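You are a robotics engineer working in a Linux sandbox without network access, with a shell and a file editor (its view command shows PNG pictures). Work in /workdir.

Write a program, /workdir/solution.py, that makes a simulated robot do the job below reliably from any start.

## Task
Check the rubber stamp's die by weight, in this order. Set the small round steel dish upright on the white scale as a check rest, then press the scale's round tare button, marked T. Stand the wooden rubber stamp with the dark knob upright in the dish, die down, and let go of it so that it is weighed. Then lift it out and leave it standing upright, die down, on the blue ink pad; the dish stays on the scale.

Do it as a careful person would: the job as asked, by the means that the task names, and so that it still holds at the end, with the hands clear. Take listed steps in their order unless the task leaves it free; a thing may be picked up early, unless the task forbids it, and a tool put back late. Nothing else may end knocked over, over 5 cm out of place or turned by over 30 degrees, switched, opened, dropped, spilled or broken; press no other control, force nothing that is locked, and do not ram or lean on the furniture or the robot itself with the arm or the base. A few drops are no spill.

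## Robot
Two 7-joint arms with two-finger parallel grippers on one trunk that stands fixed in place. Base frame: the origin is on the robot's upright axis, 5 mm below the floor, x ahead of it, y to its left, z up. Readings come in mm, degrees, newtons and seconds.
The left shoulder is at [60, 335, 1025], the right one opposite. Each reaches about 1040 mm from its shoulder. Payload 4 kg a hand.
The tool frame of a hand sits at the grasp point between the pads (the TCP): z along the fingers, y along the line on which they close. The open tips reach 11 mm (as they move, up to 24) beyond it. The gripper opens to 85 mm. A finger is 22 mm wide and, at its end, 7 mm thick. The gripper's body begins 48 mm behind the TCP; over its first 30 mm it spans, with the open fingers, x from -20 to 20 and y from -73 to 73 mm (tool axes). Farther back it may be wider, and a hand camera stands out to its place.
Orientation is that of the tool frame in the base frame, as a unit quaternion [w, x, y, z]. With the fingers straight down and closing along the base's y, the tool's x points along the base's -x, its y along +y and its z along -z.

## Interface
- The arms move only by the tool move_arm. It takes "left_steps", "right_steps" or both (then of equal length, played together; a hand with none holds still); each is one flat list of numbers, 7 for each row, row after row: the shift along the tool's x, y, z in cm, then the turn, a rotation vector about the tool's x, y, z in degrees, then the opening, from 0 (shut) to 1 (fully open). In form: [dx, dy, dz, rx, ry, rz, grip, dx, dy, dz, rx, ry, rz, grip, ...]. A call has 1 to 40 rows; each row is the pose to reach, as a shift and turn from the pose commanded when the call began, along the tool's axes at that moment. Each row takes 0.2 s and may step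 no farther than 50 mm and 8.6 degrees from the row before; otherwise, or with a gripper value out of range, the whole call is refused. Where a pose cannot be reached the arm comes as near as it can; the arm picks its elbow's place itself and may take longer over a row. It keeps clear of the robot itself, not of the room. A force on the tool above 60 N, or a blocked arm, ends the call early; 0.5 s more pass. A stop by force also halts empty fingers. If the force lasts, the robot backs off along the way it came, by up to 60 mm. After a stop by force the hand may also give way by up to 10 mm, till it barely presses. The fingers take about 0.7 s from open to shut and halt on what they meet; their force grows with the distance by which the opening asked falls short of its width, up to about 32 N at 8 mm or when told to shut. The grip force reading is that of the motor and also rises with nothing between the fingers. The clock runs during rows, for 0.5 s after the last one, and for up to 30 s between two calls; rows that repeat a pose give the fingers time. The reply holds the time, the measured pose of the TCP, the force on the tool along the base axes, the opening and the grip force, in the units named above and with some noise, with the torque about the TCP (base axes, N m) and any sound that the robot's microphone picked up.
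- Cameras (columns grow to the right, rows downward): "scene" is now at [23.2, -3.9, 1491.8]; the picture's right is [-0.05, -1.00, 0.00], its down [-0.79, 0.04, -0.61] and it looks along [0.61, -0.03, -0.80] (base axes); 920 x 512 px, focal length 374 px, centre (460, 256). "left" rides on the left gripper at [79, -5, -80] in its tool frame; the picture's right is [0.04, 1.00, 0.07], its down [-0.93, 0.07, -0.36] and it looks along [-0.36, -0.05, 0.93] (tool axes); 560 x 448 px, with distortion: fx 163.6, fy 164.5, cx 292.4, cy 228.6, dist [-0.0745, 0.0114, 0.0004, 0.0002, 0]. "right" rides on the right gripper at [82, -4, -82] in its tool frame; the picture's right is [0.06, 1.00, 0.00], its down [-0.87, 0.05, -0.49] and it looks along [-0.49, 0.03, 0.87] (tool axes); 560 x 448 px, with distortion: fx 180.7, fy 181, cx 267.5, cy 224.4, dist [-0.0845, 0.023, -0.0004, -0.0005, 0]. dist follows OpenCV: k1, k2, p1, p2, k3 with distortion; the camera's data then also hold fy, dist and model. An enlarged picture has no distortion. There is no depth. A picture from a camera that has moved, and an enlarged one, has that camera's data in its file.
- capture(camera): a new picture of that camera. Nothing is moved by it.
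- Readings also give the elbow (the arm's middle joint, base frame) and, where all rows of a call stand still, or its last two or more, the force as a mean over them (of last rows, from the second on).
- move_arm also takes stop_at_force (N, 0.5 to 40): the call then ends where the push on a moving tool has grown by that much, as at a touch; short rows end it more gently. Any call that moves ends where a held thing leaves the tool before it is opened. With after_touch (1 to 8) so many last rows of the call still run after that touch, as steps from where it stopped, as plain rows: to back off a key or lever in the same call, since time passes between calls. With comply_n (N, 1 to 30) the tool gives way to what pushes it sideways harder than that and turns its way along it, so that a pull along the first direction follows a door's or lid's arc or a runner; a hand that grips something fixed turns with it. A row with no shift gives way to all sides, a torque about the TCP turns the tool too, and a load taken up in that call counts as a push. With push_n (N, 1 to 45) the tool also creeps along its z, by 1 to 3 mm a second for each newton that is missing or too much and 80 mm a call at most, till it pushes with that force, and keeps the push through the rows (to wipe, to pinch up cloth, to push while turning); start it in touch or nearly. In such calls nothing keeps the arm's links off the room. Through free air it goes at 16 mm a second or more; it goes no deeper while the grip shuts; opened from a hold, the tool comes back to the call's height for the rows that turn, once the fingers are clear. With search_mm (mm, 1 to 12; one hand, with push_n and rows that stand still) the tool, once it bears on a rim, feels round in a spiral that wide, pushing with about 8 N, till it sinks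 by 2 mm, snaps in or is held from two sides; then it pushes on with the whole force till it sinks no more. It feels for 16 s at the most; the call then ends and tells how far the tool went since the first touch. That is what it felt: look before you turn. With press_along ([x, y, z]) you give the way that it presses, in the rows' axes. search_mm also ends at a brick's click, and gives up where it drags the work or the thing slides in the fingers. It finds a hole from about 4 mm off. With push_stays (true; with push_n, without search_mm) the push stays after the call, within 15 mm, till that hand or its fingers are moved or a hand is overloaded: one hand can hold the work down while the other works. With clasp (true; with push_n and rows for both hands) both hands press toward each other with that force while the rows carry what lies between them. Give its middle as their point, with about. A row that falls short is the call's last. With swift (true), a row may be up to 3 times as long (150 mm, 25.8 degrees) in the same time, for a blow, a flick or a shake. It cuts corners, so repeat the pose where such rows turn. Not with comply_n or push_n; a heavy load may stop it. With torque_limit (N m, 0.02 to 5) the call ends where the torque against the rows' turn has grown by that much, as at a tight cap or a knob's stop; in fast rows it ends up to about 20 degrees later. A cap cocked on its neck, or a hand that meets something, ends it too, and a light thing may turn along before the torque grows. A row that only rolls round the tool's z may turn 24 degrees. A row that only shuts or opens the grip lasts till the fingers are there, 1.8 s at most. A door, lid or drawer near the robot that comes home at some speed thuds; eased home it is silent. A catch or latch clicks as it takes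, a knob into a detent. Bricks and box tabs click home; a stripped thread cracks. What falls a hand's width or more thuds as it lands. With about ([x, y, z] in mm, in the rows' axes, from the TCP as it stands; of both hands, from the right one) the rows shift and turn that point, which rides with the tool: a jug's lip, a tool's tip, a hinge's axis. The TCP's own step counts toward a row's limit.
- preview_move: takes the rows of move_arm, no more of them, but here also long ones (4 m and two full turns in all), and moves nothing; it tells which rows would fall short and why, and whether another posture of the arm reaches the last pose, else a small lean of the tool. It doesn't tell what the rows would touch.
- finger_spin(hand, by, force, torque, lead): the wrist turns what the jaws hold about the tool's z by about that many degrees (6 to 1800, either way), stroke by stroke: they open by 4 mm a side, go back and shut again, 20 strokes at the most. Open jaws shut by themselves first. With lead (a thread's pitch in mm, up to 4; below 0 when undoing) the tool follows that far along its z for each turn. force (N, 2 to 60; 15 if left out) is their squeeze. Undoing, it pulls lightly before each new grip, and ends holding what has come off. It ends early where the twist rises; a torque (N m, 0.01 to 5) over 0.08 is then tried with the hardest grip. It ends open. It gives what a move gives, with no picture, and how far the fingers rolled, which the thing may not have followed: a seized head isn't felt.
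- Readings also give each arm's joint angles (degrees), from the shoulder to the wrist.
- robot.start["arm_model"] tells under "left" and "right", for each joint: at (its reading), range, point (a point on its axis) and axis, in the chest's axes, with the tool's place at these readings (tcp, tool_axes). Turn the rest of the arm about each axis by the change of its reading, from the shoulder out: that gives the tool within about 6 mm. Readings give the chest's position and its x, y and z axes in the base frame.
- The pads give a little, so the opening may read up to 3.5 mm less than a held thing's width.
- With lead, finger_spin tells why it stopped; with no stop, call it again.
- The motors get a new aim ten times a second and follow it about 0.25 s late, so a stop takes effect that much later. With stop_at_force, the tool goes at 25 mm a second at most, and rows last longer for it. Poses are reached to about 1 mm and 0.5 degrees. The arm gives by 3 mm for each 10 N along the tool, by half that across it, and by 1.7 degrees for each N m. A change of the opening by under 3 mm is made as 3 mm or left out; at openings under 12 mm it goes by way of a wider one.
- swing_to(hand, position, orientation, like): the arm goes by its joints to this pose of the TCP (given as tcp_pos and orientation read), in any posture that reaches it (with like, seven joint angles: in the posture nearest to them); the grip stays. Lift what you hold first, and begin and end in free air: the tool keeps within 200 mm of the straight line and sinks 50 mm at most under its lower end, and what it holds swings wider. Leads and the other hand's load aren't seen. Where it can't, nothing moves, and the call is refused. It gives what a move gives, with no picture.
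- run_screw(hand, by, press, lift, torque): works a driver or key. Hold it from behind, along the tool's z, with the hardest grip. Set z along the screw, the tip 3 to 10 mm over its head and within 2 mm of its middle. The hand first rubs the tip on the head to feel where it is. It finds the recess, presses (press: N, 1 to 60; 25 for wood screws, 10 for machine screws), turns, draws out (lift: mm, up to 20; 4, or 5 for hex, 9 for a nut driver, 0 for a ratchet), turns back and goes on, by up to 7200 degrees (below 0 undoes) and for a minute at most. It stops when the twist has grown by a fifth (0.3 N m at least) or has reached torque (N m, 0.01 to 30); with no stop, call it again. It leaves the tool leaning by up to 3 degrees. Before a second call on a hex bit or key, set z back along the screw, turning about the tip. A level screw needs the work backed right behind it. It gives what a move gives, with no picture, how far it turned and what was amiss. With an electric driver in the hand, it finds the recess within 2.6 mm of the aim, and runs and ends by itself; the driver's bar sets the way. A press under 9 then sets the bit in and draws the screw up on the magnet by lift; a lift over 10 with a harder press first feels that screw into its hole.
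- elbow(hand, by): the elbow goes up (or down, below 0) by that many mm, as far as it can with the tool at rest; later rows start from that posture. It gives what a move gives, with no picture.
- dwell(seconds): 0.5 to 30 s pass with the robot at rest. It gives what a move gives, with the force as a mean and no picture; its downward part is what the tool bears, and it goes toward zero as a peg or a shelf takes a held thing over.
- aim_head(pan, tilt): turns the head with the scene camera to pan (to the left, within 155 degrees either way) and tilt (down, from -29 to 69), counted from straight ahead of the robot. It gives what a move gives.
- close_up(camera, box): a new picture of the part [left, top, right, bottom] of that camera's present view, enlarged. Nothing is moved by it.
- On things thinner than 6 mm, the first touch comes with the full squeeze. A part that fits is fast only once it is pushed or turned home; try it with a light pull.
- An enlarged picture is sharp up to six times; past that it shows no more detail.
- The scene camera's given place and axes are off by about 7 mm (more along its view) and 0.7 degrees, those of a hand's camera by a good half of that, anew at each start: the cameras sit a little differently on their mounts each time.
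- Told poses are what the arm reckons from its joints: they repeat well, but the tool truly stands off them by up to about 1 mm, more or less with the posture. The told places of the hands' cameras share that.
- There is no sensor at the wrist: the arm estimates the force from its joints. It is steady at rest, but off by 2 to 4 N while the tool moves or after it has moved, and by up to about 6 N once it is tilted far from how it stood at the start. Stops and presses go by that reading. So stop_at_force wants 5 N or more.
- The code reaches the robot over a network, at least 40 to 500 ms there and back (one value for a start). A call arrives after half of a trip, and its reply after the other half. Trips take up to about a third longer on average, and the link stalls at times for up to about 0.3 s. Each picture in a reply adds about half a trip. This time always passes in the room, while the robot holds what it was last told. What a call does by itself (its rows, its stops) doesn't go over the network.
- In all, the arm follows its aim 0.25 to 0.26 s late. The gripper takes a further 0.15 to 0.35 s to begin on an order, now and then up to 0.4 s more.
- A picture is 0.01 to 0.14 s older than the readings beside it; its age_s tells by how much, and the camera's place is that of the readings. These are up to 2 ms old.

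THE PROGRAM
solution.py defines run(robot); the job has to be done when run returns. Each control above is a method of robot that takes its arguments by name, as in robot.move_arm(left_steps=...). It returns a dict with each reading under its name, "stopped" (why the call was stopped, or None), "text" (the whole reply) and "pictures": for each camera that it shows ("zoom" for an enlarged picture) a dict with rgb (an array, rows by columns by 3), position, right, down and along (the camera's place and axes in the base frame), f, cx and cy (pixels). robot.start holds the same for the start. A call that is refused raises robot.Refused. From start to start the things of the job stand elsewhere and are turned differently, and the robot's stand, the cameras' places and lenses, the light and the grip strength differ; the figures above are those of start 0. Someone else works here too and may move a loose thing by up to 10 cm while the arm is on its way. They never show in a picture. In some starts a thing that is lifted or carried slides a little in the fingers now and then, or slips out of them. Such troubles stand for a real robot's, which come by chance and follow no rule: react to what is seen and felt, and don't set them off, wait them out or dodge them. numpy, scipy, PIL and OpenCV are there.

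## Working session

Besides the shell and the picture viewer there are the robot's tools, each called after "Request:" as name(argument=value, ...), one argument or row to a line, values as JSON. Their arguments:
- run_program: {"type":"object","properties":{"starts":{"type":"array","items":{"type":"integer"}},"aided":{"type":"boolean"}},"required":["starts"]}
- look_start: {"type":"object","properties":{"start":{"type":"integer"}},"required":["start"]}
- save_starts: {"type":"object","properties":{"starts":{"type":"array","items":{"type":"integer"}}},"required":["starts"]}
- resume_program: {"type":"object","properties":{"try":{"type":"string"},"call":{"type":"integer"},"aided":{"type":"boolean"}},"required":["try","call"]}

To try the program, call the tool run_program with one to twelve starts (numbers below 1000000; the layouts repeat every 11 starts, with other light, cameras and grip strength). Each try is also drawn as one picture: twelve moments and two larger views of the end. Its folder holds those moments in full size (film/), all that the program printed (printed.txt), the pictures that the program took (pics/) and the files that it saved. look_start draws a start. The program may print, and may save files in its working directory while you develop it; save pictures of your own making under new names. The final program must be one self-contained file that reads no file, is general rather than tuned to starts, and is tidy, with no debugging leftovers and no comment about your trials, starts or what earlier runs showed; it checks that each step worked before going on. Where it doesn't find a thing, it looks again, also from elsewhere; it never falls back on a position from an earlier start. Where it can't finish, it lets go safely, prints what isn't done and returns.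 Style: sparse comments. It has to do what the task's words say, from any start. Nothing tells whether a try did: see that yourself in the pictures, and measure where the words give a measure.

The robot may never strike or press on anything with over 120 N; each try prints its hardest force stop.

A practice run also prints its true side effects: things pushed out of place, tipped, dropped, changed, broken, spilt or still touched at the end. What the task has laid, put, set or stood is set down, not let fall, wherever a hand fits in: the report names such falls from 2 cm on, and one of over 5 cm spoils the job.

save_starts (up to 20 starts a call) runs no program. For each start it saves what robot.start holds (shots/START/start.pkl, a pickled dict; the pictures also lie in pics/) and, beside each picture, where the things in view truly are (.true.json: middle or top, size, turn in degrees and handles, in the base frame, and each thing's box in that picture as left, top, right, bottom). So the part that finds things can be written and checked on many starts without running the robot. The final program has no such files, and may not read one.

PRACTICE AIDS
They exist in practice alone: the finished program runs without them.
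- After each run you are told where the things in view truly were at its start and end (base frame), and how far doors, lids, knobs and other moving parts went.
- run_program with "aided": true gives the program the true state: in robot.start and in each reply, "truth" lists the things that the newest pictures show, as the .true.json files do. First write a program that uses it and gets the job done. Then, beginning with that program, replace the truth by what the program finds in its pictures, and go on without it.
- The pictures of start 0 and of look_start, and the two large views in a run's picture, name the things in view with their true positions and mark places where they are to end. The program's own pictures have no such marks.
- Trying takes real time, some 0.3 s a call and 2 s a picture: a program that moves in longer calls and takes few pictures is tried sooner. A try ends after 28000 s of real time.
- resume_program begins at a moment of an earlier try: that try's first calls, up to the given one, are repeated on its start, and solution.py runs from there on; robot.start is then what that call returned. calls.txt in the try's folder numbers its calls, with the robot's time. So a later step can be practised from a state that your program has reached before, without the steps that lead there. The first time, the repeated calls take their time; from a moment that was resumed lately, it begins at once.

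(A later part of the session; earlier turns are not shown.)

View /workdir/v/m0.png

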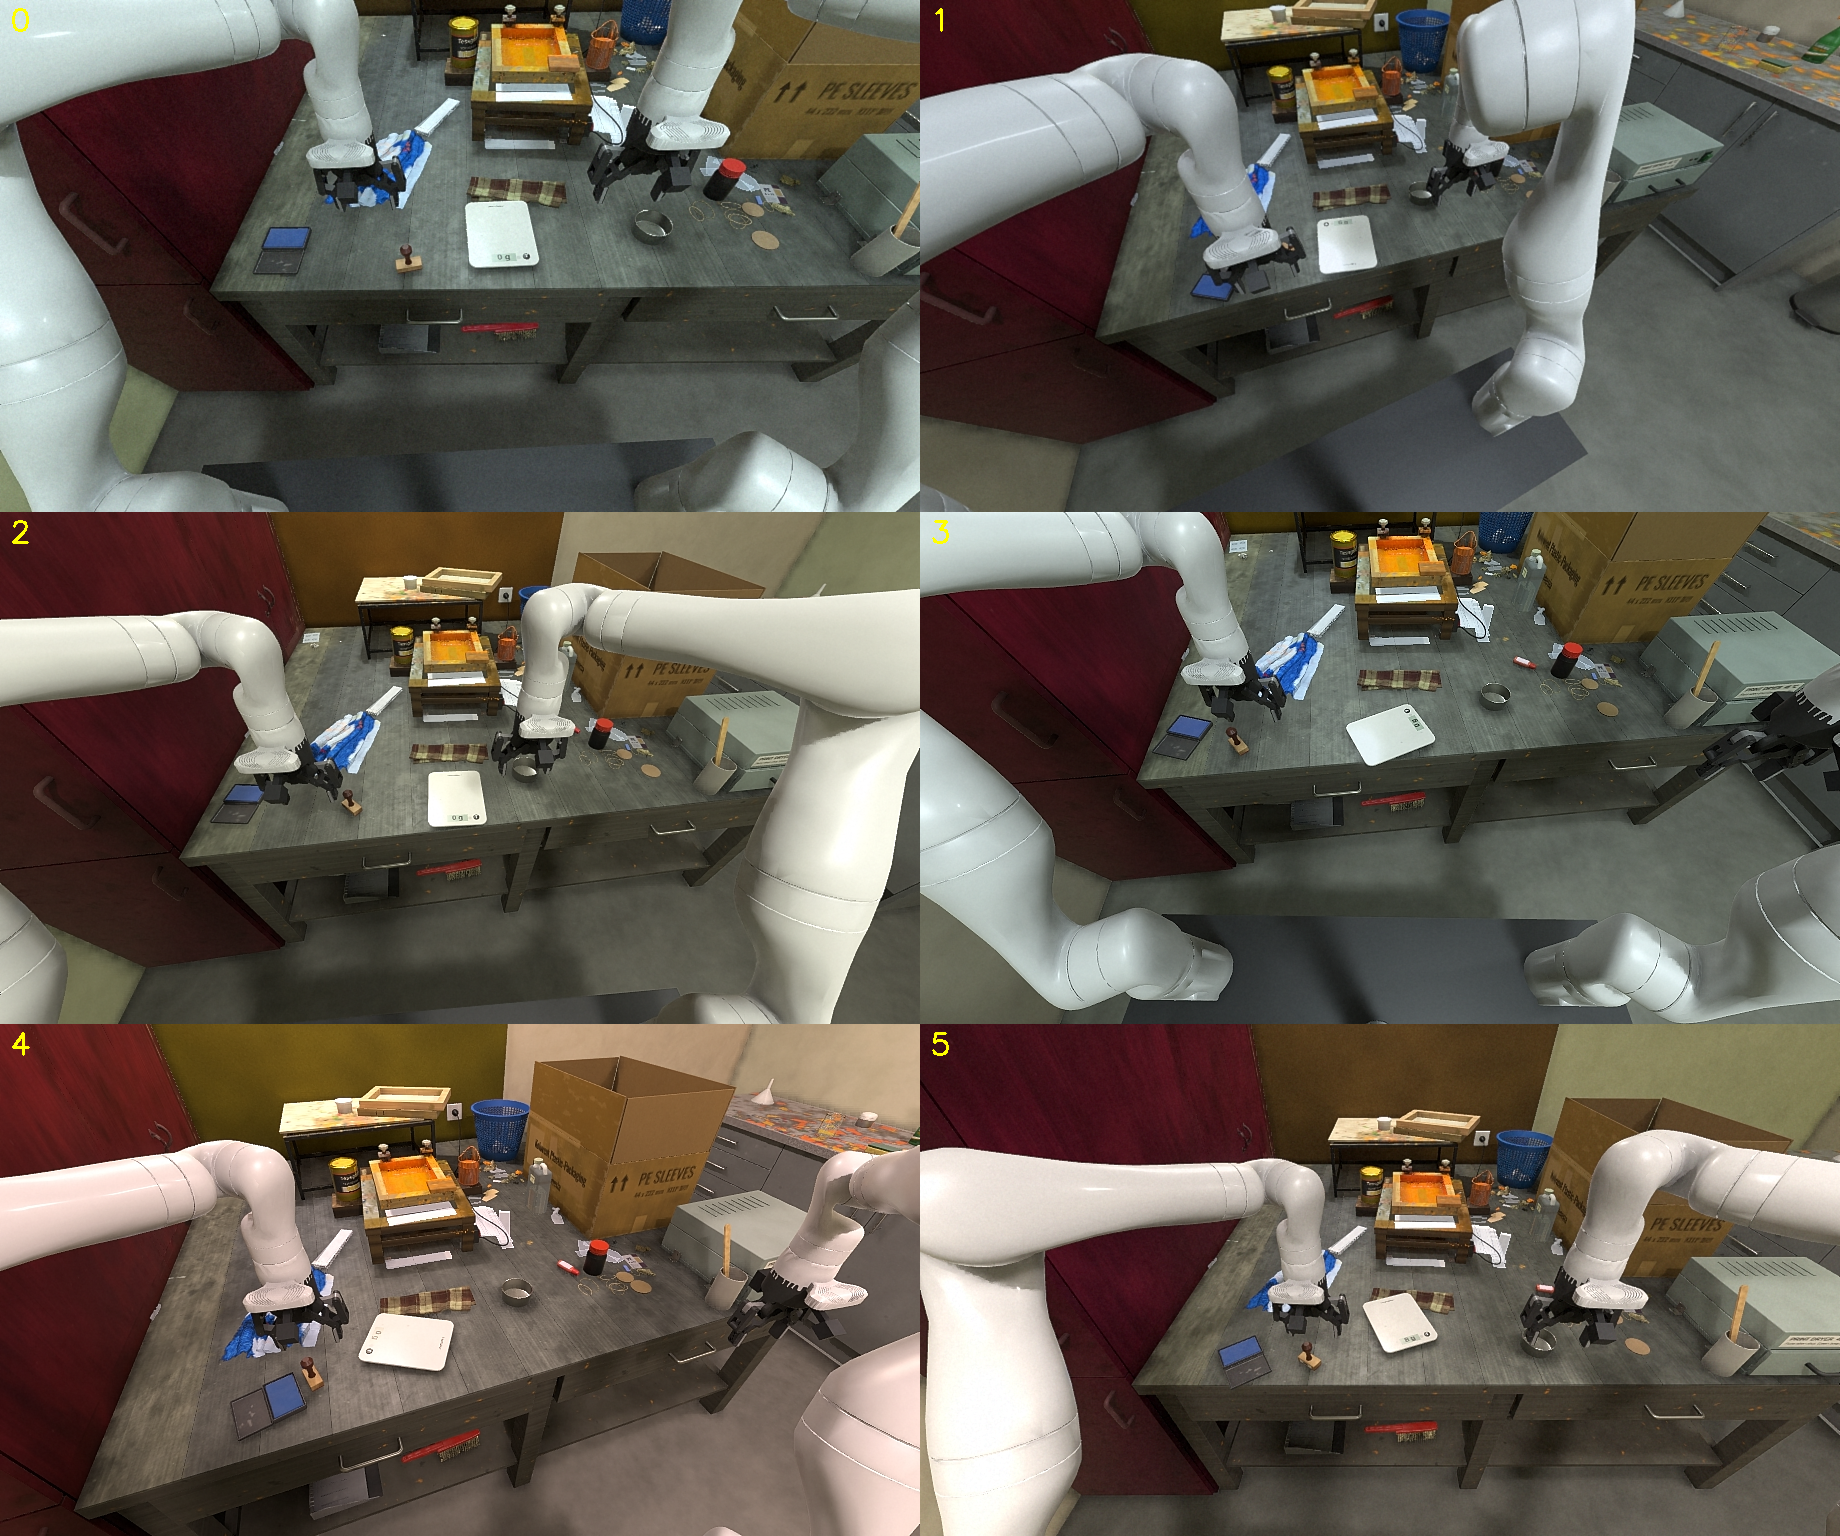

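View /workdir/v/m1.png

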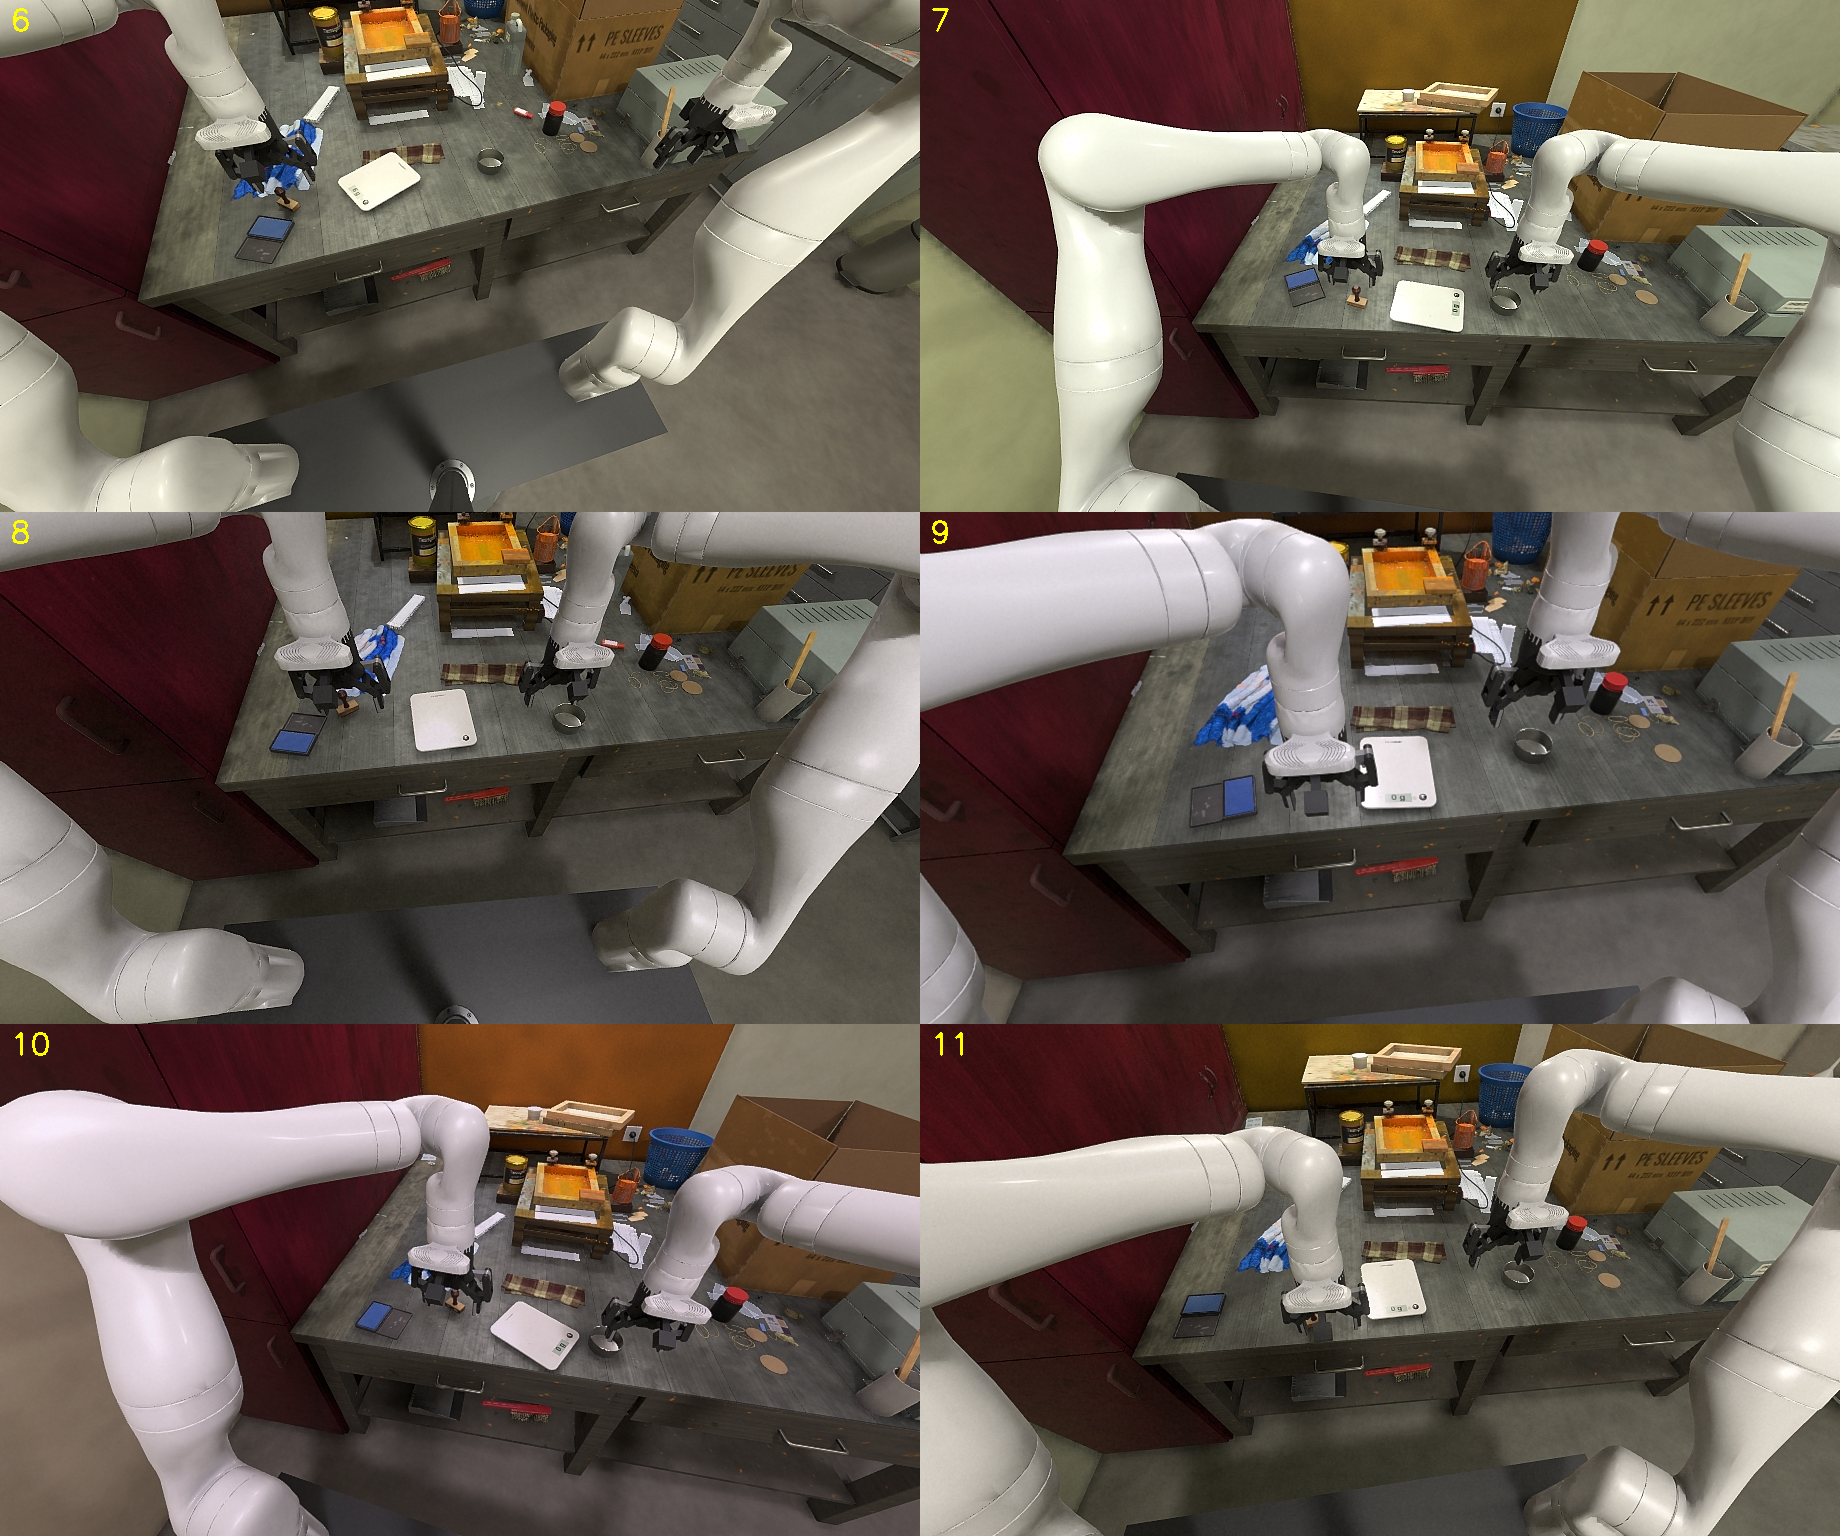

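```bash
cd /workdir; cat > tab.py <<'E'
import json,pickle,glob,sys,os
for s in sorted(int(x) for x in os.listdir('shots')):
    T={}
    for c in ('scene','left','right'):
        for t in json.load(open(f'shots/{s}/pics/000_{c}.true.json'))['things']:
            T[t['name']+('_top' if 'top' in t else '')]=t
    d=pickle.load(open(f'shots/{s}/start.pkl','rb'))
    print('==',s,'L',d['left_tcp_pos'],'R',d['right_tcp_pos'],d['head pan, tilt'],d['chest position'],'f',[d['pictures'][c]['f'] for c in ('scene','left','right')],d['pictures']['scene']['position'])
    for k,t in T.items():
        print('   ',k,t.get('centre',t.get('top')),t.get('size'),t.get('yaw'),t.get('tilt'),t.get('foot_top_z'))
E
python3 tab.py
```

```text
== 0 L [523.6, 147.2, 1022.4] R [461.2, -287.7, 1077.7] [-2.8, 52.7] [-0.1, -0.1, 1024.8] f [373.5, 163.6, 180.7] [  23.2   -3.9 1491.8]
    steel thinner dish [647.0, -511.0, 775.0] [90.0, 88.0, 40.0] -57.0 0 [755.0, 796.0]
    kitchen scale [661.0, -125.0, 764.0] [170.0, 220.0, 18.0] -90.0 0 [755.0, 773.0]
    kitchen scale tare button [575.0, -180.0, 774.0] None None None None
    rubber stamp [574.0, 107.0, 794.0] [62.0, 30.0, 78.0] 100.0 0 [755.0, 833.0]
    ink pad_top [676.0, 427.0, 769.0] [96.0, 58.0] 87.0 None None
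    ink pad [641.0, 429.0, 763.0] [110.0, 144.0, 16.0] 87.0 0 [755.0, 771.0]
== 1 L [375.5, 24.3, 1054.3] R [460.3, -417.5, 1021.8] [-23.7, 51.4] [-0.0, -0.0, 1024.9] f [308.5, 203.8, 198.3] [  17.9  -32.4 1493.6]
    steel thinner dish [742.0, -510.0, 777.0] [90.0, 88.0, 40.0] -11.0 0 [757.0, 797.0]
    kitchen scale [638.0, -187.0, 766.0] [170.0, 220.0, 18.0] 76.0 0 [757.0, 775.0]
    rubber stamp [686.0, -25.0, 796.0] [62.0, 30.0, 78.0] 15.0 0 [757.0, 835.0]
    ink pad_top [635.0, 206.0, 771.0] [96.0, 58.0] -123.0 None None
    ink pad [665.0, 186.0, 765.0] [110.0, 144.0, 16.0] -123.0 0 [757.0, 773.0]
== 2 L [478.1, 259.6, 1020.1] R [512.2, -183.1, 1040.5] [-5.6, 43.3] [0.0, 0.0, 1024.9] f [319.6, 174.6, 181.2] [  32.1   -8.6 1505.7]
    steel thinner dish [789.0, -289.0, 762.0] [90.0, 88.0, 40.0] 119.0 0 [741.0, 782.0]
    kitchen scale [692.0, -49.0, 750.0] [170.0, 220.0, 18.0] -90.0 0 [741.0, 759.0]
    kitchen scale tare button [605.0, -103.0, 761.0] None None None None
    rubber stamp [676.0, 266.0, 780.0] [62.0, 30.0, 78.0] 46.0 0 [741.0, 819.0]
    ink pad_top [749.0, 600.0, 755.0] [96.0, 58.0] 84.0 None None
== 3 L [479.5, 256.0, 1019.4] R [318.8, -559.7, 1069.6] [0.2, 54.9] [0.0, 0.1, 1024.9] f [329.5, 176.4, 189.6] [2.0900e+01 3.0000e-01 1.4889e+03]
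    steel thinner dish [805.0, -356.0, 778.0] [90.0, 88.0, 40.0] -37.0 0 [758.0, 798.0]
    kitchen scale [655.0, -26.0, 767.0] [170.0, 220.0, 18.0] 27.0 0 [758.0, 776.0]
    kitchen scale tare button [742.0, -78.0, 777.0] None None None None
    rubber stamp [608.0, 406.0, 797.0] [62.0, 30.0, 78.0] -137.0 0 [758.0, 836.0]
    ink pad_top [674.0, 569.0, 772.0] [96.0, 58.0] 76.0 None None
    ink pad [639.0, 577.0, 766.0] [110.0, 144.0, 16.0] 76.0 0 [758.0, 774.0]
== 4 L [523.6, 144.6, 1015.5] R [386.5, -670.8, 985.3] [-12.1, 39.5] [-0.1, 0.0, 1024.8] f [379.1, 169.7, 195.2] [  33.7  -19.1 1511.7]
    steel thinner dish [821.0, -362.0, 777.0] [90.0, 88.0, 40.0] 0.0 0 [757.0, 797.0]
    kitchen scale [708.0, -26.0, 766.0] [170.0, 220.0, 18.0] 159.0 0 [757.0, 775.0]
    kitchen scale tare button [688.0, 74.0, 776.0] None None None None
    rubber stamp [641.0, 209.0, 796.0] [62.0, 30.0, 78.0] 25.0 0 [757.0, 835.0]
    ink pad_top [602.0, 269.0, 771.0] [96.0, 58.0] 21.0 None None
    ink pad [589.0, 303.0, 765.0] [110.0, 144.0, 16.0] 21.0 0 [757.0, 773.0]
    wooden ink paddle [704.0, -935.0, 872.0] [28.0, 6.0, 240.0] -83.0 26 [763.0, 981.0]
    paddle tin [675.0, -939.0, 812.0] [68.0, 68.0, 110.0] -83.0 0 [757.0, 867.0]
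    left bench drawer [671.0, 115.0, 603.0] None None None None
== 5 L [516.6, 167.7, 999.6] R [462.5, -285.9, 1061.2] [3.2, 38.4] [-0.2, 0.2, 1024.8] f [344.0, 317.1, 192.6] [  36.3    5.2 1513.4]
    steel thinner dish [720.0, -408.0, 768.0] [90.0, 88.0, 40.0] 27.0 0 [747.0, 788.0]
    kitchen scale [794.0, -10.0, 757.0] [170.0, 220.0, 18.0] -66.0 0 [747.0, 767.0]
    kitchen scale tare button [738.0, -94.0, 767.0] None None None None
    rubber stamp [631.0, 233.0, 786.0] [62.0, 30.0, 78.0] -122.0 0 [747.0, 825.0]
    ink pad_top [651.0, 435.0, 761.0] [96.0, 58.0] 125.0 None None
    ink pad [622.0, 414.0, 756.0] [110.0, 144.0, 16.0] 125.0 0 [747.0, 764.0]
== 6 L [512.1, 181.3, 1047.9] R [408.2, -650.6, 1006.0] [-14.9, 58.9] [-0.1, 0.1, 1024.8] f [307.4, 215.0, 198.7] [  13.7  -18.5 1483.6]
    steel thinner dish [760.0, -346.0, 766.0] [90.0, 88.0, 40.0] 7.0 0 [746.0, 786.0]
    kitchen scale [776.0, 24.0, 756.0] [170.0, 220.0, 18.0] -154.0 0 [746.0, 765.0]
    kitchen scale tare button [689.0, 77.0, 765.0] None None None None
    rubber stamp [749.0, 305.0, 785.0] [62.0, 30.0, 78.0] -132.0 0 [746.0, 824.0]
    ink pad_top [668.0, 354.0, 760.0] [96.0, 58.0] 65.0 None None
    ink pad [635.0, 369.0, 754.0] [110.0, 144.0, 16.0] 65.0 0 [746.0, 762.0]
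    wooden ink paddle [668.0, -895.0, 861.0] [28.0, 6.0, 240.0] -88.0 26 [752.0, 970.0]
    paddle tin [640.0, -896.0, 801.0] [68.0, 68.0, 110.0] -88.0 0 [746.0, 856.0]
    cardboard disc [766.0, -724.0, 748.0] [62.0, 62.0, 3.0] -88.0 0 [746.0, 749.0]
    rubber band [775.0, -647.0, 748.0] None None None None
== 7 L [524.6, 139.1, 987.0] R [537.2, -236.1, 997.3] [7.1, 41.2] [-0.1, 0.2, 1024.9] f [310.6, 196.8, 203.3] [  37.8   11.6 1505.5]
    steel thinner dish [703.0, -302.0, 761.0] [90.0, 88.0, 40.0] -21.0 0 [741.0, 781.0]
    kitchen scale [671.0, -62.0, 750.0] [170.0, 220.0, 18.0] -6.0 0 [741.0, 759.0]
    kitchen scale tare button [716.0, -154.0, 760.0] None None None None
    rubber stamp [661.0, 163.0, 780.0] [62.0, 30.0, 78.0] 78.0 0 [741.0, 819.0]
    ink pad_top [742.0, 371.0, 755.0] [96.0, 58.0] 120.0 None None
    ink pad [710.0, 353.0, 749.0] [110.0, 144.0, 16.0] 120.0 0 [741.0, 757.0]
== 8 L [437.3, 141.6, 1070.8] R [487.8, -239.6, 1006.4] [-5.1, 56.6] [-0.2, 0.1, 1024.8] f [326.3, 216.7, 199.6] [  18.6   -6.7 1486.6]
    steel thinner dish [628.0, -378.0, 779.0] [90.0, 88.0, 40.0] 77.0 0 [759.0, 799.0]
    kitchen scale [665.0, -16.0, 768.0] [170.0, 220.0, 18.0] -85.0 0 [759.0, 777.0]
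    kitchen scale tare button [584.0, -78.0, 778.0] None None None None
    rubber stamp [733.0, 264.0, 798.0] [62.0, 30.0, 78.0] 120.0 0 [759.0, 837.0]
    ink pad_top [615.0, 398.0, 773.0] [96.0, 58.0] -103.0 None None
    ink pad [650.0, 390.0, 767.0] [110.0, 144.0, 16.0] -103.0 0 [759.0, 775.0]
    checked cloth [858.0, -163.0, 761.0] None None None None
== 9 L [374.6, 36.0, 1046.0] R [470.4, -272.5, 1090.1] [-5.3, 49.2] [-0.1, 0.0, 1024.7] f [408.5, 188.1, 188.4] [  26.7   -7.7 1496.9]
    steel thinner dish [696.0, -451.0, 778.0] [90.0, 88.0, 40.0] 139.0 0 [758.0, 798.0]
    kitchen scale [654.0, -106.0, 767.0] [170.0, 220.0, 18.0] -93.0 0 [758.0, 776.0]
    kitchen scale tare button [565.0, -156.0, 777.0] None None None None
    rubber stamp [677.0, 78.0, 797.0] [62.0, 30.0, 78.0] 136.0 0 [758.0, 836.0]
    ink pad_top [611.0, 255.0, 772.0] [96.0, 58.0] 9.0 None None
    ink pad [605.0, 291.0, 766.0] [110.0, 144.0, 16.0] 9.0 0 [758.0, 774.0]
== 10 L [434.0, 152.4, 1084.8] R [504.2, -202.6, 1013.5] [15.4, 41.6] [0.1, -0.1, 1024.9] f [321.9, 199.7, 202.8] [  30.8   23.8 1508.3]
    steel thinner dish [697.0, -225.0, 776.0] [90.0, 88.0, 40.0] -170.0 0 [756.0, 796.0]
    kitchen scale [681.0, -25.0, 765.0] [170.0, 220.0, 18.0] -25.0 0 [756.0, 774.0]
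    kitchen scale tare button [695.0, -126.0, 775.0] None None None None
    rubber stamp [727.0, 234.0, 795.0] [62.0, 30.0, 78.0] -112.0 0 [756.0, 834.0]
    ink pad_top [614.0, 465.0, 770.0] [96.0, 58.0] 176.0 None None
== 11 L [374.3, 38.0, 1016.0] R [455.1, -297.8, 1056.4] [-7.5, 47.0] [-0.0, 0.1, 1024.9] f [325.5, 205.6, 181.3] [  28.5  -11.1 1500.1]
    steel thinner dish [647.0, -511.0, 775.0] [90.0, 88.0, 40.0] -57.0 0 [755.0, 796.0]
    kitchen scale [661.0, -125.0, 764.0] [170.0, 220.0, 18.0] -90.0 0 [755.0, 773.0]
    kitchen scale tare button [575.0, -180.0, 774.0] None None None None
    rubber stamp [574.0, 107.0, 794.0] [62.0, 30.0, 78.0] 100.0 0 [755.0, 833.0]
    ink pad_top [676.0, 427.0, 769.0] [96.0, 58.0] 87.0 None None
== 12 L [375.3, 35.1, 1059.5] R [554.5, -454.3, 1005.7] [-0.3, 45.4] [-0.2, 0.0, 1024.6] f [386.8, 193.7, 178.1] [ 3.0700e+01 -5.0000e-01  1.5024e+03]
    steel thinner dish [742.0, -510.0, 777.0] [90.0, 88.0, 40.0] -11.0 0 [757.0, 797.0]
    kitchen scale [638.0, -187.0, 766.0] [170.0, 220.0, 18.0] 76.0 0 [757.0, 775.0]
    kitchen scale tare button [735.0, -155.0, 776.0] None None None None
    rubber stamp [686.0, -25.0, 796.0] [62.0, 30.0, 78.0] 15.0 0 [757.0, 835.0]
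    ink pad_top [635.0, 206.0, 771.0] [96.0, 58.0] -123.0 None None
    rubber band [708.0, -774.0, 758.0] None None None None
    checked cloth [844.0, -282.0, 759.0] None None None None
    ink pad [665.0, 186.0, 765.0] [110.0, 144.0, 16.0] -123.0 0 [757.0, 773.0]
    small red bottle [782.0, -740.0, 768.0] [77.0, 28.0, 22.0] -139.0 7 [755.0, 781.0]
== 13 L [485.5, 243.0, 1058.9] R [319.7, -561.9, 1062.0] [17.9, 46.1] [-0.1, -0.1, 1025.0] f [379.4, 209.5, 187.5] [  25.9   26.4 1501.4]
    steel thinner dish [788.0, -289.0, 762.0] [90.0, 88.0, 40.0] 119.0 0 [741.0, 782.0]
    kitchen scale [692.0, -49.0, 750.0] [170.0, 220.0, 18.0] -90.0 0 [741.0, 759.0]
    kitchen scale tare button [605.0, -104.0, 761.0] None None None None
    rubber stamp [676.0, 266.0, 780.0] [62.0, 30.0, 78.0] 46.0 0 [741.0, 819.0]
    ink pad_top [749.0, 600.0, 755.0] [96.0, 58.0] 84.0 None None
== 14 L [500.3, 212.4, 1026.6] R [320.4, -560.9, 1070.8] [7.3, 37.2] [-0.1, 0.1, 1024.8] f [316.7, 189.6, 210.7] [  36.5   11.9 1515.3]
    steel thinner dish [805.0, -356.0, 778.0] [90.0, 88.0, 40.0] -37.0 0 [758.0, 798.0]
    kitchen scale [655.0, -26.0, 767.0] [170.0, 220.0, 18.0] 27.0 0 [758.0, 776.0]
    kitchen scale tare button [742.0, -78.0, 777.0] None None None None
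    rubber stamp [608.0, 406.0, 797.0] [62.0, 30.0, 78.0] -137.0 0 [758.0, 836.0]
    ink pad_top [674.0, 569.0, 772.0] [96.0, 58.0] 76.0 None None
== 15 L [523.7, 146.5, 984.5] R [385.4, -670.4, 1046.6] [-5.9, 39.0] [-0.0, -0.2, 1024.9] f [313.4, 197.3, 198.1] [  35.5   -9.4 1512.4]
    steel thinner dish [821.0, -362.0, 777.0] [90.0, 88.0, 40.0] 0.0 0 [757.0, 797.0]
    kitchen scale [708.0, -26.0, 766.0] [170.0, 220.0, 18.0] 159.0 0 [757.0, 775.0]
    kitchen scale tare button [688.0, 74.0, 776.0] None None None None
    rubber stamp [641.0, 209.0, 796.0] [62.0, 30.0, 78.0] 25.0 0 [757.0, 835.0]
    ink pad_top [602.0, 269.0, 771.0] [96.0, 58.0] 21.0 None None
    ink pad [589.0, 303.0, 765.0] [110.0, 144.0, 16.0] 21.0 0 [757.0, 773.0]
    left bench drawer [671.0, 115.0, 603.0] None None None None
== 16 L [498.0, 215.2, 1052.8] R [499.0, -214.0, 1036.6] [-2.9, 55.5] [-0.1, 0.0, 1024.8] f [365.6, 191.4, 213.9] [  20.1   -3.8 1488.1]
    steel thinner dish [720.0, -408.0, 768.0] [90.0, 88.0, 40.0] 27.0 0 [747.0, 788.0]
    kitchen scale [794.0, -10.0, 757.0] [170.0, 220.0, 18.0] -66.0 0 [747.0, 767.0]
    kitchen scale tare button [738.0, -94.0, 767.0] None None None None
    rubber stamp [631.0, 233.0, 786.0] [62.0, 30.0, 78.0] -122.0 0 [747.0, 825.0]
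    ink pad_top [651.0, 435.0, 761.0] [96.0, 58.0] 125.0 None None
    ink pad [622.0, 414.0, 756.0] [110.0, 144.0, 16.0] 125.0 0 [747.0, 764.0]
== 17 L [479.6, 255.6, 1057.5] R [315.5, -566.4, 1077.9] [7.9, 54.5] [-0.0, 0.3, 1024.6] f [400.7, 207.1, 189.2] [  20.6   10.6 1489.4]
    steel thinner dish [761.0, -345.0, 766.0] [90.0, 88.0, 40.0] 7.0 0 [746.0, 786.0]
    kitchen scale [776.0, 24.0, 756.0] [170.0, 220.0, 18.0] -154.0 0 [746.0, 765.0]
    kitchen scale tare button [689.0, 78.0, 765.0] None None None None
    rubber stamp [749.0, 306.0, 785.0] [62.0, 30.0, 78.0] -132.0 0 [746.0, 824.0]
    ink pad_top [667.0, 354.0, 760.0] [96.0, 58.0] 65.0 None None
    ink pad [635.0, 369.0, 754.0] [110.0, 144.0, 16.0] 65.0 0 [746.0, 762.0]
== 18 L [518.7, 162.8, 1041.3] R [379.0, -677.5, 996.8] [14.8, 44.4] [-0.1, -0.0, 1024.8] f [311.3, 166.6, 198.5] [  28.7   22.4 1503.9]
    steel thinner dish [703.0, -302.0, 761.0] [90.0, 88.0, 40.0] -20.0 0 [741.0, 781.0]
    kitchen scale [671.0, -62.0, 750.0] [170.0, 220.0, 18.0] -6.0 0 [741.0, 759.0]
    kitchen scale tare button [716.0, -154.0, 760.0] None None None None
    rubber stamp [661.0, 163.0, 780.0] [62.0, 30.0, 78.0] 78.0 0 [741.0, 819.0]
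    ink pad_top [741.0, 371.0, 755.0] [96.0, 58.0] 120.0 None None
    ink pad [710.0, 353.0, 749.0] [110.0, 144.0, 16.0] 120.0 0 [741.0, 757.0]
    wooden ink paddle [718.0, -908.0, 856.0] [28.0, 6.0, 240.0] -86.0 26 [747.0, 965.0]
    paddle tin [689.0, -910.0, 796.0] [68.0, 68.0, 110.0] -86.0 0 [741.0, 851.0]
== 19 L [511.9, 182.6, 989.8] R [421.7, -183.0, 1085.3] [-8.0, 54.5] [0.1, 0.2, 1024.8] f [403.4, 167.4, 176.2] [  20.6  -10.8 1489.4]
    steel thinner dish [628.0, -378.0, 779.0] [90.0, 88.0, 40.0] 77.0 0 [759.0, 799.0]
    kitchen scale [665.0, -16.0, 768.0] [170.0, 220.0, 18.0] -85.0 0 [759.0, 777.0]
    kitchen scale tare button [584.0, -78.0, 778.0] None None None None
    rubber stamp [733.0, 264.0, 798.0] [62.0, 30.0, 78.0] 120.0 0 [759.0, 837.0]
    ink pad_top [615.0, 398.0, 773.0] [96.0, 58.0] -103.0 None None
    ink pad [650.0, 390.0, 767.0] [110.0, 144.0, 16.0] -103.0 0 [759.0, 775.0]
    left bench drawer [697.0, 63.0, 605.0] None None None None
```

Request:
save_starts(
  starts=[20,21,22,23,24,25,26,27,28,29,30,31,32,33,34,35,36,37,38,39],
)

```text
shots/20: start.pkl, pics/000_scene.true.json, pics/000_right.true.json, pics/000_left.true.json
shots/21: start.pkl, pics/000_scene.true.json, pics/000_right.true.json, pics/000_left.true.json
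shots/22: start.pkl, pics/000_scene.true.json, pics/000_right.true.json, pics/000_left.true.json
shots/23: start.pkl, pics/000_scene.true.json, pics/000_right.true.json, pics/000_left.true.json
shots/24: start.pkl, pics/000_scene.true.json, pics/000_right.true.json, pics/000_left.true.json
shots/25: start.pkl, pics/000_scene.true.json, pics/000_right.true.json, pics/000_left.true.json
shots/26: start.pkl, pics/000_scene.true.json, pics/000_right.true.json, pics/000_left.true.json
shots/27: start.pkl, pics/000_scene.true.json, pics/000_right.true.json, pics/000_left.true.json
shots/28: start.pkl, pics/000_scene.true.json, pics/000_right.true.json, pics/000_left.true.json
shots/29: start.pkl, pics/000_scene.true.json, pics/000_right.true.json, pics/000_left.true.json
shots/30: start.pkl, pics/000_scene.true.json, pics/000_right.true.json, pics/000_left.true.json
shots/31: start.pkl, pics/000_scene.true.json, pics/000_right.true.json, pics/000_left.true.json
shots/32: start.pkl, pics/000_scene.true.json, pics/000_right.true.json, pics/000_left.true.json
shots/33: start.pkl, pics/000_scene.true.json, pics/000_right.true.json, pics/000_left.true.json
shots/34: start.pkl, pics/000_scene.true.json, pics/000_right.true.json, pics/000_left.true.json
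shots/35: start.pkl, pics/000_scene.true.json, pics/000_right.true.json, pics/000_left.true.json
shots/36: start.pkl, pics/000_scene.true.json, pics/000_right.true.json, pics/000_left.true.json
shots/37: start.pkl, pics/000_scene.true.json, pics/000_right.true.json, pics/000_left.true.json
shots/38: start.pkl, pics/000_scene.true.json, pics/000_right.true.json, pics/000_left.true.json
shots/39: start.pkl, pics/000_scene.true.json, pics/000_right.true.json, pics/000_left.true.json
```

```bash
cd /workdir; cat > tab2.py <<'E'
import json,pickle,glob,sys,os,numpy as np
from scipy.spatial.transform import Rotation as R
np.set_printoptions(precision=2,suppress=True,linewidth=200)
for s in sorted(int(x) for x in os.listdir('shots')):
    d=pickle.load(open(f'shots/{s}/start.pkl','rb'))
    for h in ('left','right'):
        p=d['pictures'][h]; q=d[h+'_orientation']; M=R.from_quat([*q[1:],q[0]]).as_matrix()
        print(s,h[0],np.round(M.T@(p['position']-d[h+'_tcp_pos'])),M.T@p['along'],M.T@p['right'],p['f'],p['rgb'].shape[:2],p.get('dist')[:2],p.get('model'),np.round(q,2), d['pictures']['scene']['rgb'].shape[:2],d['pictures']['scene'].get('dist'))
E
python3 tab2.py
```

```text
0 l [ 78.  -6. -82.] [-0.36 -0.05  0.93] [0.04 1.   0.07] 163.6 (448, 560) [-0.07  0.01] radial [0. 0. 1. 0.] (512, 920) None
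0 r [ 82.  -5. -83.] [-0.49  0.03  0.87] [0.06 1.   0.  ] 180.7 (448, 560) [-0.08  0.02] radial [0. 0. 1. 0.] (512, 920) None
1 l [ 79.   5. -84.] [-0.5  -0.03  0.87] [0.06 1.   0.07] 203.8 (448, 560) [-0.15  0.03] radial [0. 0. 1. 0.] (512, 920) None
1 r [ 82.   2. -78.] [-0.39 -0.02  0.92] [-0.05  1.    0.  ] 198.3 (448, 560) [-0.08  0.03] radial [0. 0. 1. 0.] (512, 920) None
2 l [ 84.   4. -81.] [-0.41  0.01  0.91] [ 0.02  1.   -0.  ] 174.6 (448, 560) [-0.09  0.01] radial [ 0. -0.  1.  0.] (512, 920) None
2 r [ 78.   4. -79.] [-0.49  0.    0.87] [0.02 1.   0.01] 181.2 (448, 560) [-0.11  0.02] radial [0. 0. 1. 0.] (512, 920) None
3 l [ 79.  -5. -76.] [-0.48  0.06  0.88] [ 0.09  1.   -0.01] 176.4 (448, 560) [-0.11  0.02] radial [ 0. -0.  1.  0.] (512, 920) None
3 r [ 81.  -1. -80.] [-0.47  0.05  0.88] [-0.03  1.   -0.07] 189.6 (448, 560) [-0.11  0.03] radial [ 0. -0.  1.  0.] (512, 920) None
4 l [ 81.  -4. -79.] [-0.45  0.03  0.89] [-0.01  1.   -0.04] 169.7 (448, 560) [-0.11  0.02] radial [0. 0. 1. 0.] (512, 920) None
4 r [ 83.   1. -78.] [-0.43 -0.01  0.9 ] [-0.06  1.   -0.02] 195.2 (448, 560) [-0.08  0.03] radial [0. 0. 1. 0.] (512, 920) None
5 l [ 77.   1. -83.] [-0.5   0.01  0.87] [ 0.02  1.   -0.  ] 317.1 (448, 560) [-0.11 -0.  ] radial [0. 0. 1. 0.] (512, 920) None
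5 r [ 81.  -4. -81.] [-0.47  0.02  0.88] [-0.01  1.   -0.03] 192.6 (448, 560) [-0.11  0.03] radial [0. 0. 1. 0.] (512, 920) None
6 l [ 83.  -4. -81.] [-0.46  0.    0.89] [0.02 1.   0.  ] 215.0 (448, 560) [-0.14  0.05] radial [0. 0. 1. 0.] (512, 920) None
6 r [ 77.   5. -81.] [-0.39  0.01  0.92] [ 0.    1.   -0.01] 198.7 (448, 560) [-0.13  0.03] radial [ 0.  0.  1. -0.] (512, 920) None
7 l [ 80.  -6. -80.] [-0.43 -0.07  0.9 ] [0.06 0.99 0.1 ] 196.8 (448, 560) [-0.13  0.02] radial [0. 0. 1. 0.] (512, 920) None
7 r [ 82.  -4. -79.] [-0.4  -0.05  0.92] [-0.06  1.    0.03] 203.3 (448, 560) [-0.13  0.04] radial [0. 0. 1. 0.] (512, 920) None
8 l [ 80.  -2. -83.] [-0.48 -0.04  0.88] [-0.09  1.   -0.01] 216.7 (448, 560) [-0.08  0.  ] radial [0. 0. 1. 0.] (512, 920) None
8 r [ 84.  -5. -82.] [-0.37 -0.04  0.93] [0.08 0.99 0.07] 199.6 (448, 560) [-0.15  0.03] radial [0. 0. 1. 0.] (512, 920) None
9 l [ 74.  -3. -80.] [-0.43  0.03  0.9 ] [ 0.    1.   -0.03] 188.1 (448, 560) [-0.11  0.03] radial [0. 0. 1. 0.] (512, 920) None
9 r [ 75.   1. -78.] [-0.42 -0.06  0.9 ] [-0.04  1.    0.04] 188.4 (448, 560) [-0.11  0.03] radial [0. 0. 1. 0.] (512, 920) None
10 l [ 78.  -5. -79.] [-0.45  0.04  0.89] [-0.    1.   -0.04] 199.7 (448, 560) [-0.13  0.04] radial [ 0.  0.  1. -0.] (512, 920) None
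10 r [ 75.   3. -80.] [-0.48  0.07  0.87] [ 0.06  1.   -0.05] 202.8 (448, 560) [-0.14  0.04] radial [ 0. -0.  1.  0.] (512, 920) None
11 l [ 84.  -2. -84.] [-0.48 -0.03  0.88] [0.07 1.   0.07] 205.6 (448, 560) [-0.09  0.04] radial [0. 0. 1. 0.] (512, 920) None
11 r [ 86.   1. -83.] [-0.43  0.04  0.9 ] [0.1 1.  0. ] 181.3 (448, 560) [-0.11  0.03] radial [0. 0. 1. 0.] (512, 920) None
12 l [ 85.  -6. -84.] [-0.49  0.06  0.87] [ 0.05  1.   -0.05] 193.7 (448, 560) [-0.1   0.01] radial [0. 0. 1. 0.] (512, 920) None
12 r [ 80.  -2. -83.] [-0.37 -0.07  0.93] [0.02 1.   0.08] 178.1 (448, 560) [-0.1   0.02] radial [0. 0. 1. 0.] (512, 920) None
13 l [ 79.  -6. -81.] [-0.47  0.02  0.88] [-0.07  1.   -0.06] 209.5 (448, 560) [-0.15  0.04] radial [0. 0. 1. 0.] (512, 920) None
13 r [ 80.  -6. -83.] [-0.35 -0.03  0.94] [0.01 1.   0.03] 187.5 (448, 560) [-0.14  0.02] radial [ 0. -0.  1.  0.] (512, 920) None
14 l [ 75.   5. -83.] [-0.46  0.03  0.89] [-0.03  1.   -0.05] 189.6 (448, 560) [-0.1   0.03] radial [ 0. -0.  1.  0.] (512, 920) None
14 r [ 84.   6. -83.] [-0.37  0.    0.93] [-0.09  1.   -0.04] 210.7 (448, 560) [-0.15  0.04] radial [0. 0. 1. 0.] (512, 920) None
15 l [ 83.   3. -83.] [-0.45 -0.06  0.89] [-0.07  1.    0.03] 197.3 (448, 560) [-0.1   0.03] radial [0. 0. 1. 0.] (512, 920) None
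15 r [ 84.  -6. -79.] [-0.39 -0.04  0.92] [0.07 0.99 0.07] 198.1 (448, 560) [-0.11  0.03] radial [0. 0. 1. 0.] (512, 920) None
16 l [ 76.  -5. -83.] [-0.43 -0.01  0.9 ] [0.01 1.   0.02] 191.4 (448, 560) [-0.08  0.01] radial [0. 0. 1. 0.] (512, 920) None
16 r [ 84.  -4. -84.] [-0.45 -0.06  0.89] [-0.09  1.    0.02] 213.9 (448, 560) [-0.11  0.05] radial [0. 0. 1. 0.] (512, 920) None
17 l [ 85.  -7. -83.] [-0.45 -0.04  0.89] [0.07 0.99 0.08] 207.1 (448, 560) [-0.13  0.04] radial [0. 0. 1. 0.] (512, 920) None
17 r [ 85.   1. -82.] [-0.48  0.05  0.87] [-0.02  1.   -0.06] 189.2 (448, 560) [-0.12  0.03] radial [0. 0. 1. 0.] (512, 920) None
18 l [ 82.  -5. -81.] [-0.4  -0.03  0.91] [0.01 1.   0.03] 166.6 (448, 560) [-0.1   0.02] radial [ 0. -0.  1.  0.] (512, 920) None
18 r [ 86.   5. -84.] [-0.4  -0.06  0.92] [-0.07  1.    0.04] 198.5 (448, 560) [-0.11  0.04] radial [0. 0. 1. 0.] (512, 920) None
19 l [ 76.   5. -79.] [-0.35  0.05  0.94] [ 0.05  1.   -0.04] 167.4 (448, 560) [-0.1   0.02] radial [0. 0. 1. 0.] (512, 920) None
19 r [ 77.   6. -84.] [-0.37  0.01  0.93] [ 0.01  1.   -0.01] 176.2 (448, 560) [-0.11  0.02] radial [ 0. -0.  1.  0.] (512, 920) None
20 l [ 80.  -2. -85.] [-0.4  -0.01  0.92] [0.09 0.99 0.05] 220.0 (448, 560) [-0.12  0.05] radial [ 0.  0.  1. -0.] (512, 920) None
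20 r [ 74.   5. -80.] [-0.46 -0.02  0.89] [-0.08  1.   -0.02] 164.7 (448, 560) [-0.08  0.02] radial [ 0.  0.  1. -0.] (512, 920) None
21 l [ 78.  -6. -84.] [-0.43 -0.06  0.9 ] [-0.    1.    0.06] 188.7 (448, 560) [-0.11  0.02] radial [0. 0. 1. 0.] (512, 920) None
21 r [ 83.   4. -81.] [-0.45 -0.    0.89] [-0.02  1.   -0.01] 196.0 (448, 560) [-0.11  0.03] radial [-0.  0.  1.  0.] (512, 920) None
22 l [ 76.  -7. -84.] [-0.37 -0.03  0.93] [-0.08  1.   -0.  ] 201.2 (448, 560) [-0.11  0.04] radial [0. 0. 1. 0.] (512, 920) None
22 r [ 83.   2. -78.] [-0.47  0.01  0.88] [-0.07  1.   -0.05] 215.2 (448, 560) [-0.1   0.04] radial [ 0. -0.  1.  0.] (512, 920) None
23 l [ 84.   4. -84.] [-0.46  0.04  0.89] [-0.03  1.   -0.05] 193.4 (448, 560) [-0.11  0.03] radial [0. 0. 1. 0.] (512, 920) None
23 r [ 79.   4. -84.] [-0.45 -0.02  0.89] [-0.08  1.   -0.02] 211.3 (448, 560) [-0.11  0.04] radial [0. 0. 1. 0.] (512, 920) None
24 l [ 76.  -3. -81.] [-0.44 -0.02  0.9 ] [0.06 1.   0.05] 180.9 (448, 560) [-0.12  0.01] radial [0. 0. 1. 0.] (512, 920) None
24 r [ 78.   4. -80.] [-0.38 -0.01  0.92] [0.   1.   0.01] 191.0 (448, 560) [-0.13  0.02] radial [-0.  0.  1.  0.] (512, 920) None
25 l [ 82.   4. -85.] [-0.49 -0.01  0.87] [-0.05  1.   -0.02] 203.4 (448, 560) [-0.11  0.01] radial [ 0. -0.  1. -0.] (512, 920) None
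25 r [ 76.  -6. -81.] [-0.37 -0.01  0.93] [-0.09  1.   -0.02] 200.9 (448, 560) [-0.12  0.03] radial [0. 0. 1. 0.] (512, 920) None
26 l [ 78.  -4. -84.] [-0.48  0.04  0.87] [ 0.03  1.   -0.03] 209.3 (448, 560) [-0.15  0.04] radial [0. 0. 1. 0.] (512, 920) None
26 r [ 86.  -1. -84.] [-0.5   0.05  0.86] [-0.03  1.   -0.07] 180.2 (448, 560) [-0.1   0.03] radial [ 0.  0.  1. -0.] (512, 920) None
27 l [ 80.  -4. -85.] [-0.38 -0.02  0.92] [-0.11  0.99 -0.02] 201.0 (448, 560) [-0.1   0.04] radial [ 0.  0.  1. -0.] (512, 920) None
27 r [ 82.   2. -78.] [-0.5   0.06  0.86] [ 0.05  1.   -0.04] 200.7 (448, 560) [-0.12  0.04] radial [0. 0. 1. 0.] (512, 920) None
28 l [ 79.   2. -83.] [-0.36  0.03  0.93] [-0.06  1.   -0.06] 196.4 (448, 560) [-0.13  0.03] radial [0. 0. 1. 0.] (512, 920) None
28 r [ 83.   1. -81.] [-0.39 -0.02  0.92] [0.02 1.   0.03] 191.5 (448, 560) [-0.13  0.03] radial [0. 0. 1. 0.] (512, 920) None
29 l [ 79.   0. -79.] [-0.48 -0.06  0.87] [-0.02  1.    0.06] 223.3 (448, 560) [-0.09  0.01] radial [0. 0. 1. 0.] (512, 920) None
29 r [ 80.  -4. -84.] [-0.5  -0.06  0.86] [0.05 0.99 0.1 ] 193.8 (448, 560) [-0.1   0.03] radial [0. 0. 1. 0.] (512, 920) None
30 l [ 76.  -4. -84.] [-0.39 -0.04  0.92] [-0.08  1.    0.01] 183.6 (448, 560) [-0.09  0.02] radial [0. 0. 1. 0.] (512, 920) None
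30 r [ 80.   5. -82.] [-0.36 -0.07  0.93] [0.03 1.   0.09] 206.2 (448, 560) [-0.11  0.04] radial [0. 0. 1. 0.] (512, 920) None
31 l [ 79.  -3. -80.] [-0.4   0.06  0.91] [-0.    1.   -0.07] 195.8 (448, 560) [-0.12  0.03] radial [0. 0. 1. 0.] (512, 920) None
31 r [ 83.  -2. -80.] [-0.44 -0.06  0.9 ] [0.01 1.   0.08] 179.5 (448, 560) [-0.13  0.02] radial [0. 0. 1. 0.] (512, 920) None
32 l [ 80.   4. -81.] [-0.42  0.06  0.91] [-0.03  1.   -0.08] 192.4 (448, 560) [-0.14  0.03] radial [ 0. -0.  1.  0.] (512, 920) None
32 r [ 78.  -6. -80.] [-0.48 -0.07  0.87] [-0.08  1.    0.03] 162.2 (448, 560) [-0.08  0.02] radial [0. 0. 1. 0.] (512, 920) None
33 l [ 78.  -5. -83.] [-0.36  0.01  0.93] [-0.02  1.   -0.01] 204.4 (448, 560) [-0.12  0.02] radial [0. 0. 1. 0.] (512, 920) None
33 r [ 83.   2. -82.] [-0.48 -0.04  0.87] [0.02 1.   0.06] 188.8 (448, 560) [-0.08  0.03] radial [0. 0. 1. 0.] (512, 920) None
34 l [ 73.  -1. -79.] [-0.4   0.04  0.91] [ 0.02  1.   -0.04] 194.4 (448, 560) [-0.14  0.03] radial [0. 0. 1. 0.] (512, 920) None
34 r [ 84.  -4. -79.] [-0.43  0.04  0.9 ] [0.1  0.99 0.  ] 177.8 (448, 560) [-0.08  0.02] radial [0. 0. 1. 0.] (512, 920) None
35 l [ 81.  -6. -81.] [-0.39  0.    0.92] [-0.06  1.   -0.03] 196.2 (448, 560) [-0.11  0.03] radial [0. 0. 1. 0.] (512, 920) None
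35 r [ 78.   5. -82.] [-0.37 -0.05  0.93] [-0.01  1.    0.05] 196.2 (448, 560) [-0.13  0.03] radial [0. 0. 1. 0.] (512, 920) None
36 l [ 78.   2. -80.] [-0.39 -0.03  0.92] [-0.1   0.99 -0.01] 201.5 (448, 560) [-0.09  0.01] radial [0. 0. 1. 0.] (512, 920) None
36 r [ 81.   2. -80.] [-0.43  0.    0.9 ] [0.05 1.   0.02] 183.9 (448, 560) [-0.09  0.02] radial [0. 0. 1. 0.] (512, 920) None
37 l [ 77.   2. -80.] [-0.51 -0.03  0.86] [-0.09  1.   -0.01] 212.6 (448, 560) [-0.15  0.04] radial [-0.  0.  1.  0.] (512, 920) None
37 r [ 81.  -6. -82.] [-0.51 -0.02  0.86] [0.07 1.   0.06] 239.0 (448, 560) [-0.12  0.01] radial [0. 0. 1. 0.] (512, 920) None
38 l [ 77.  -2. -85.] [-0.5   0.03  0.87] [-0.06  1.   -0.06] 195.0 (448, 560) [-0.15  0.02] radial [0. 0. 1. 0.] (512, 920) None
38 r [ 80.  -3. -81.] [-0.41 -0.05  0.91] [0.03 1.   0.07] 155.6 (448, 560) [-0.08  0.01] radial [-0. -0.  1.  0.] (512, 920) None
39 l [ 75.  -6. -80.] [-0.49 -0.06  0.87] [-0.01  1.    0.06] 188.9 (448, 560) [-0.11  0.02] radial [0. 0. 1. 0.] (512, 920) None
39 r [ 82.   1. -82.] [-0.51 -0.01  0.86] [0.06 1.   0.05] 160.2 (448, 560) [-0.09  0.01] radial [0. 0. 1. 0.] (512, 920) None
```

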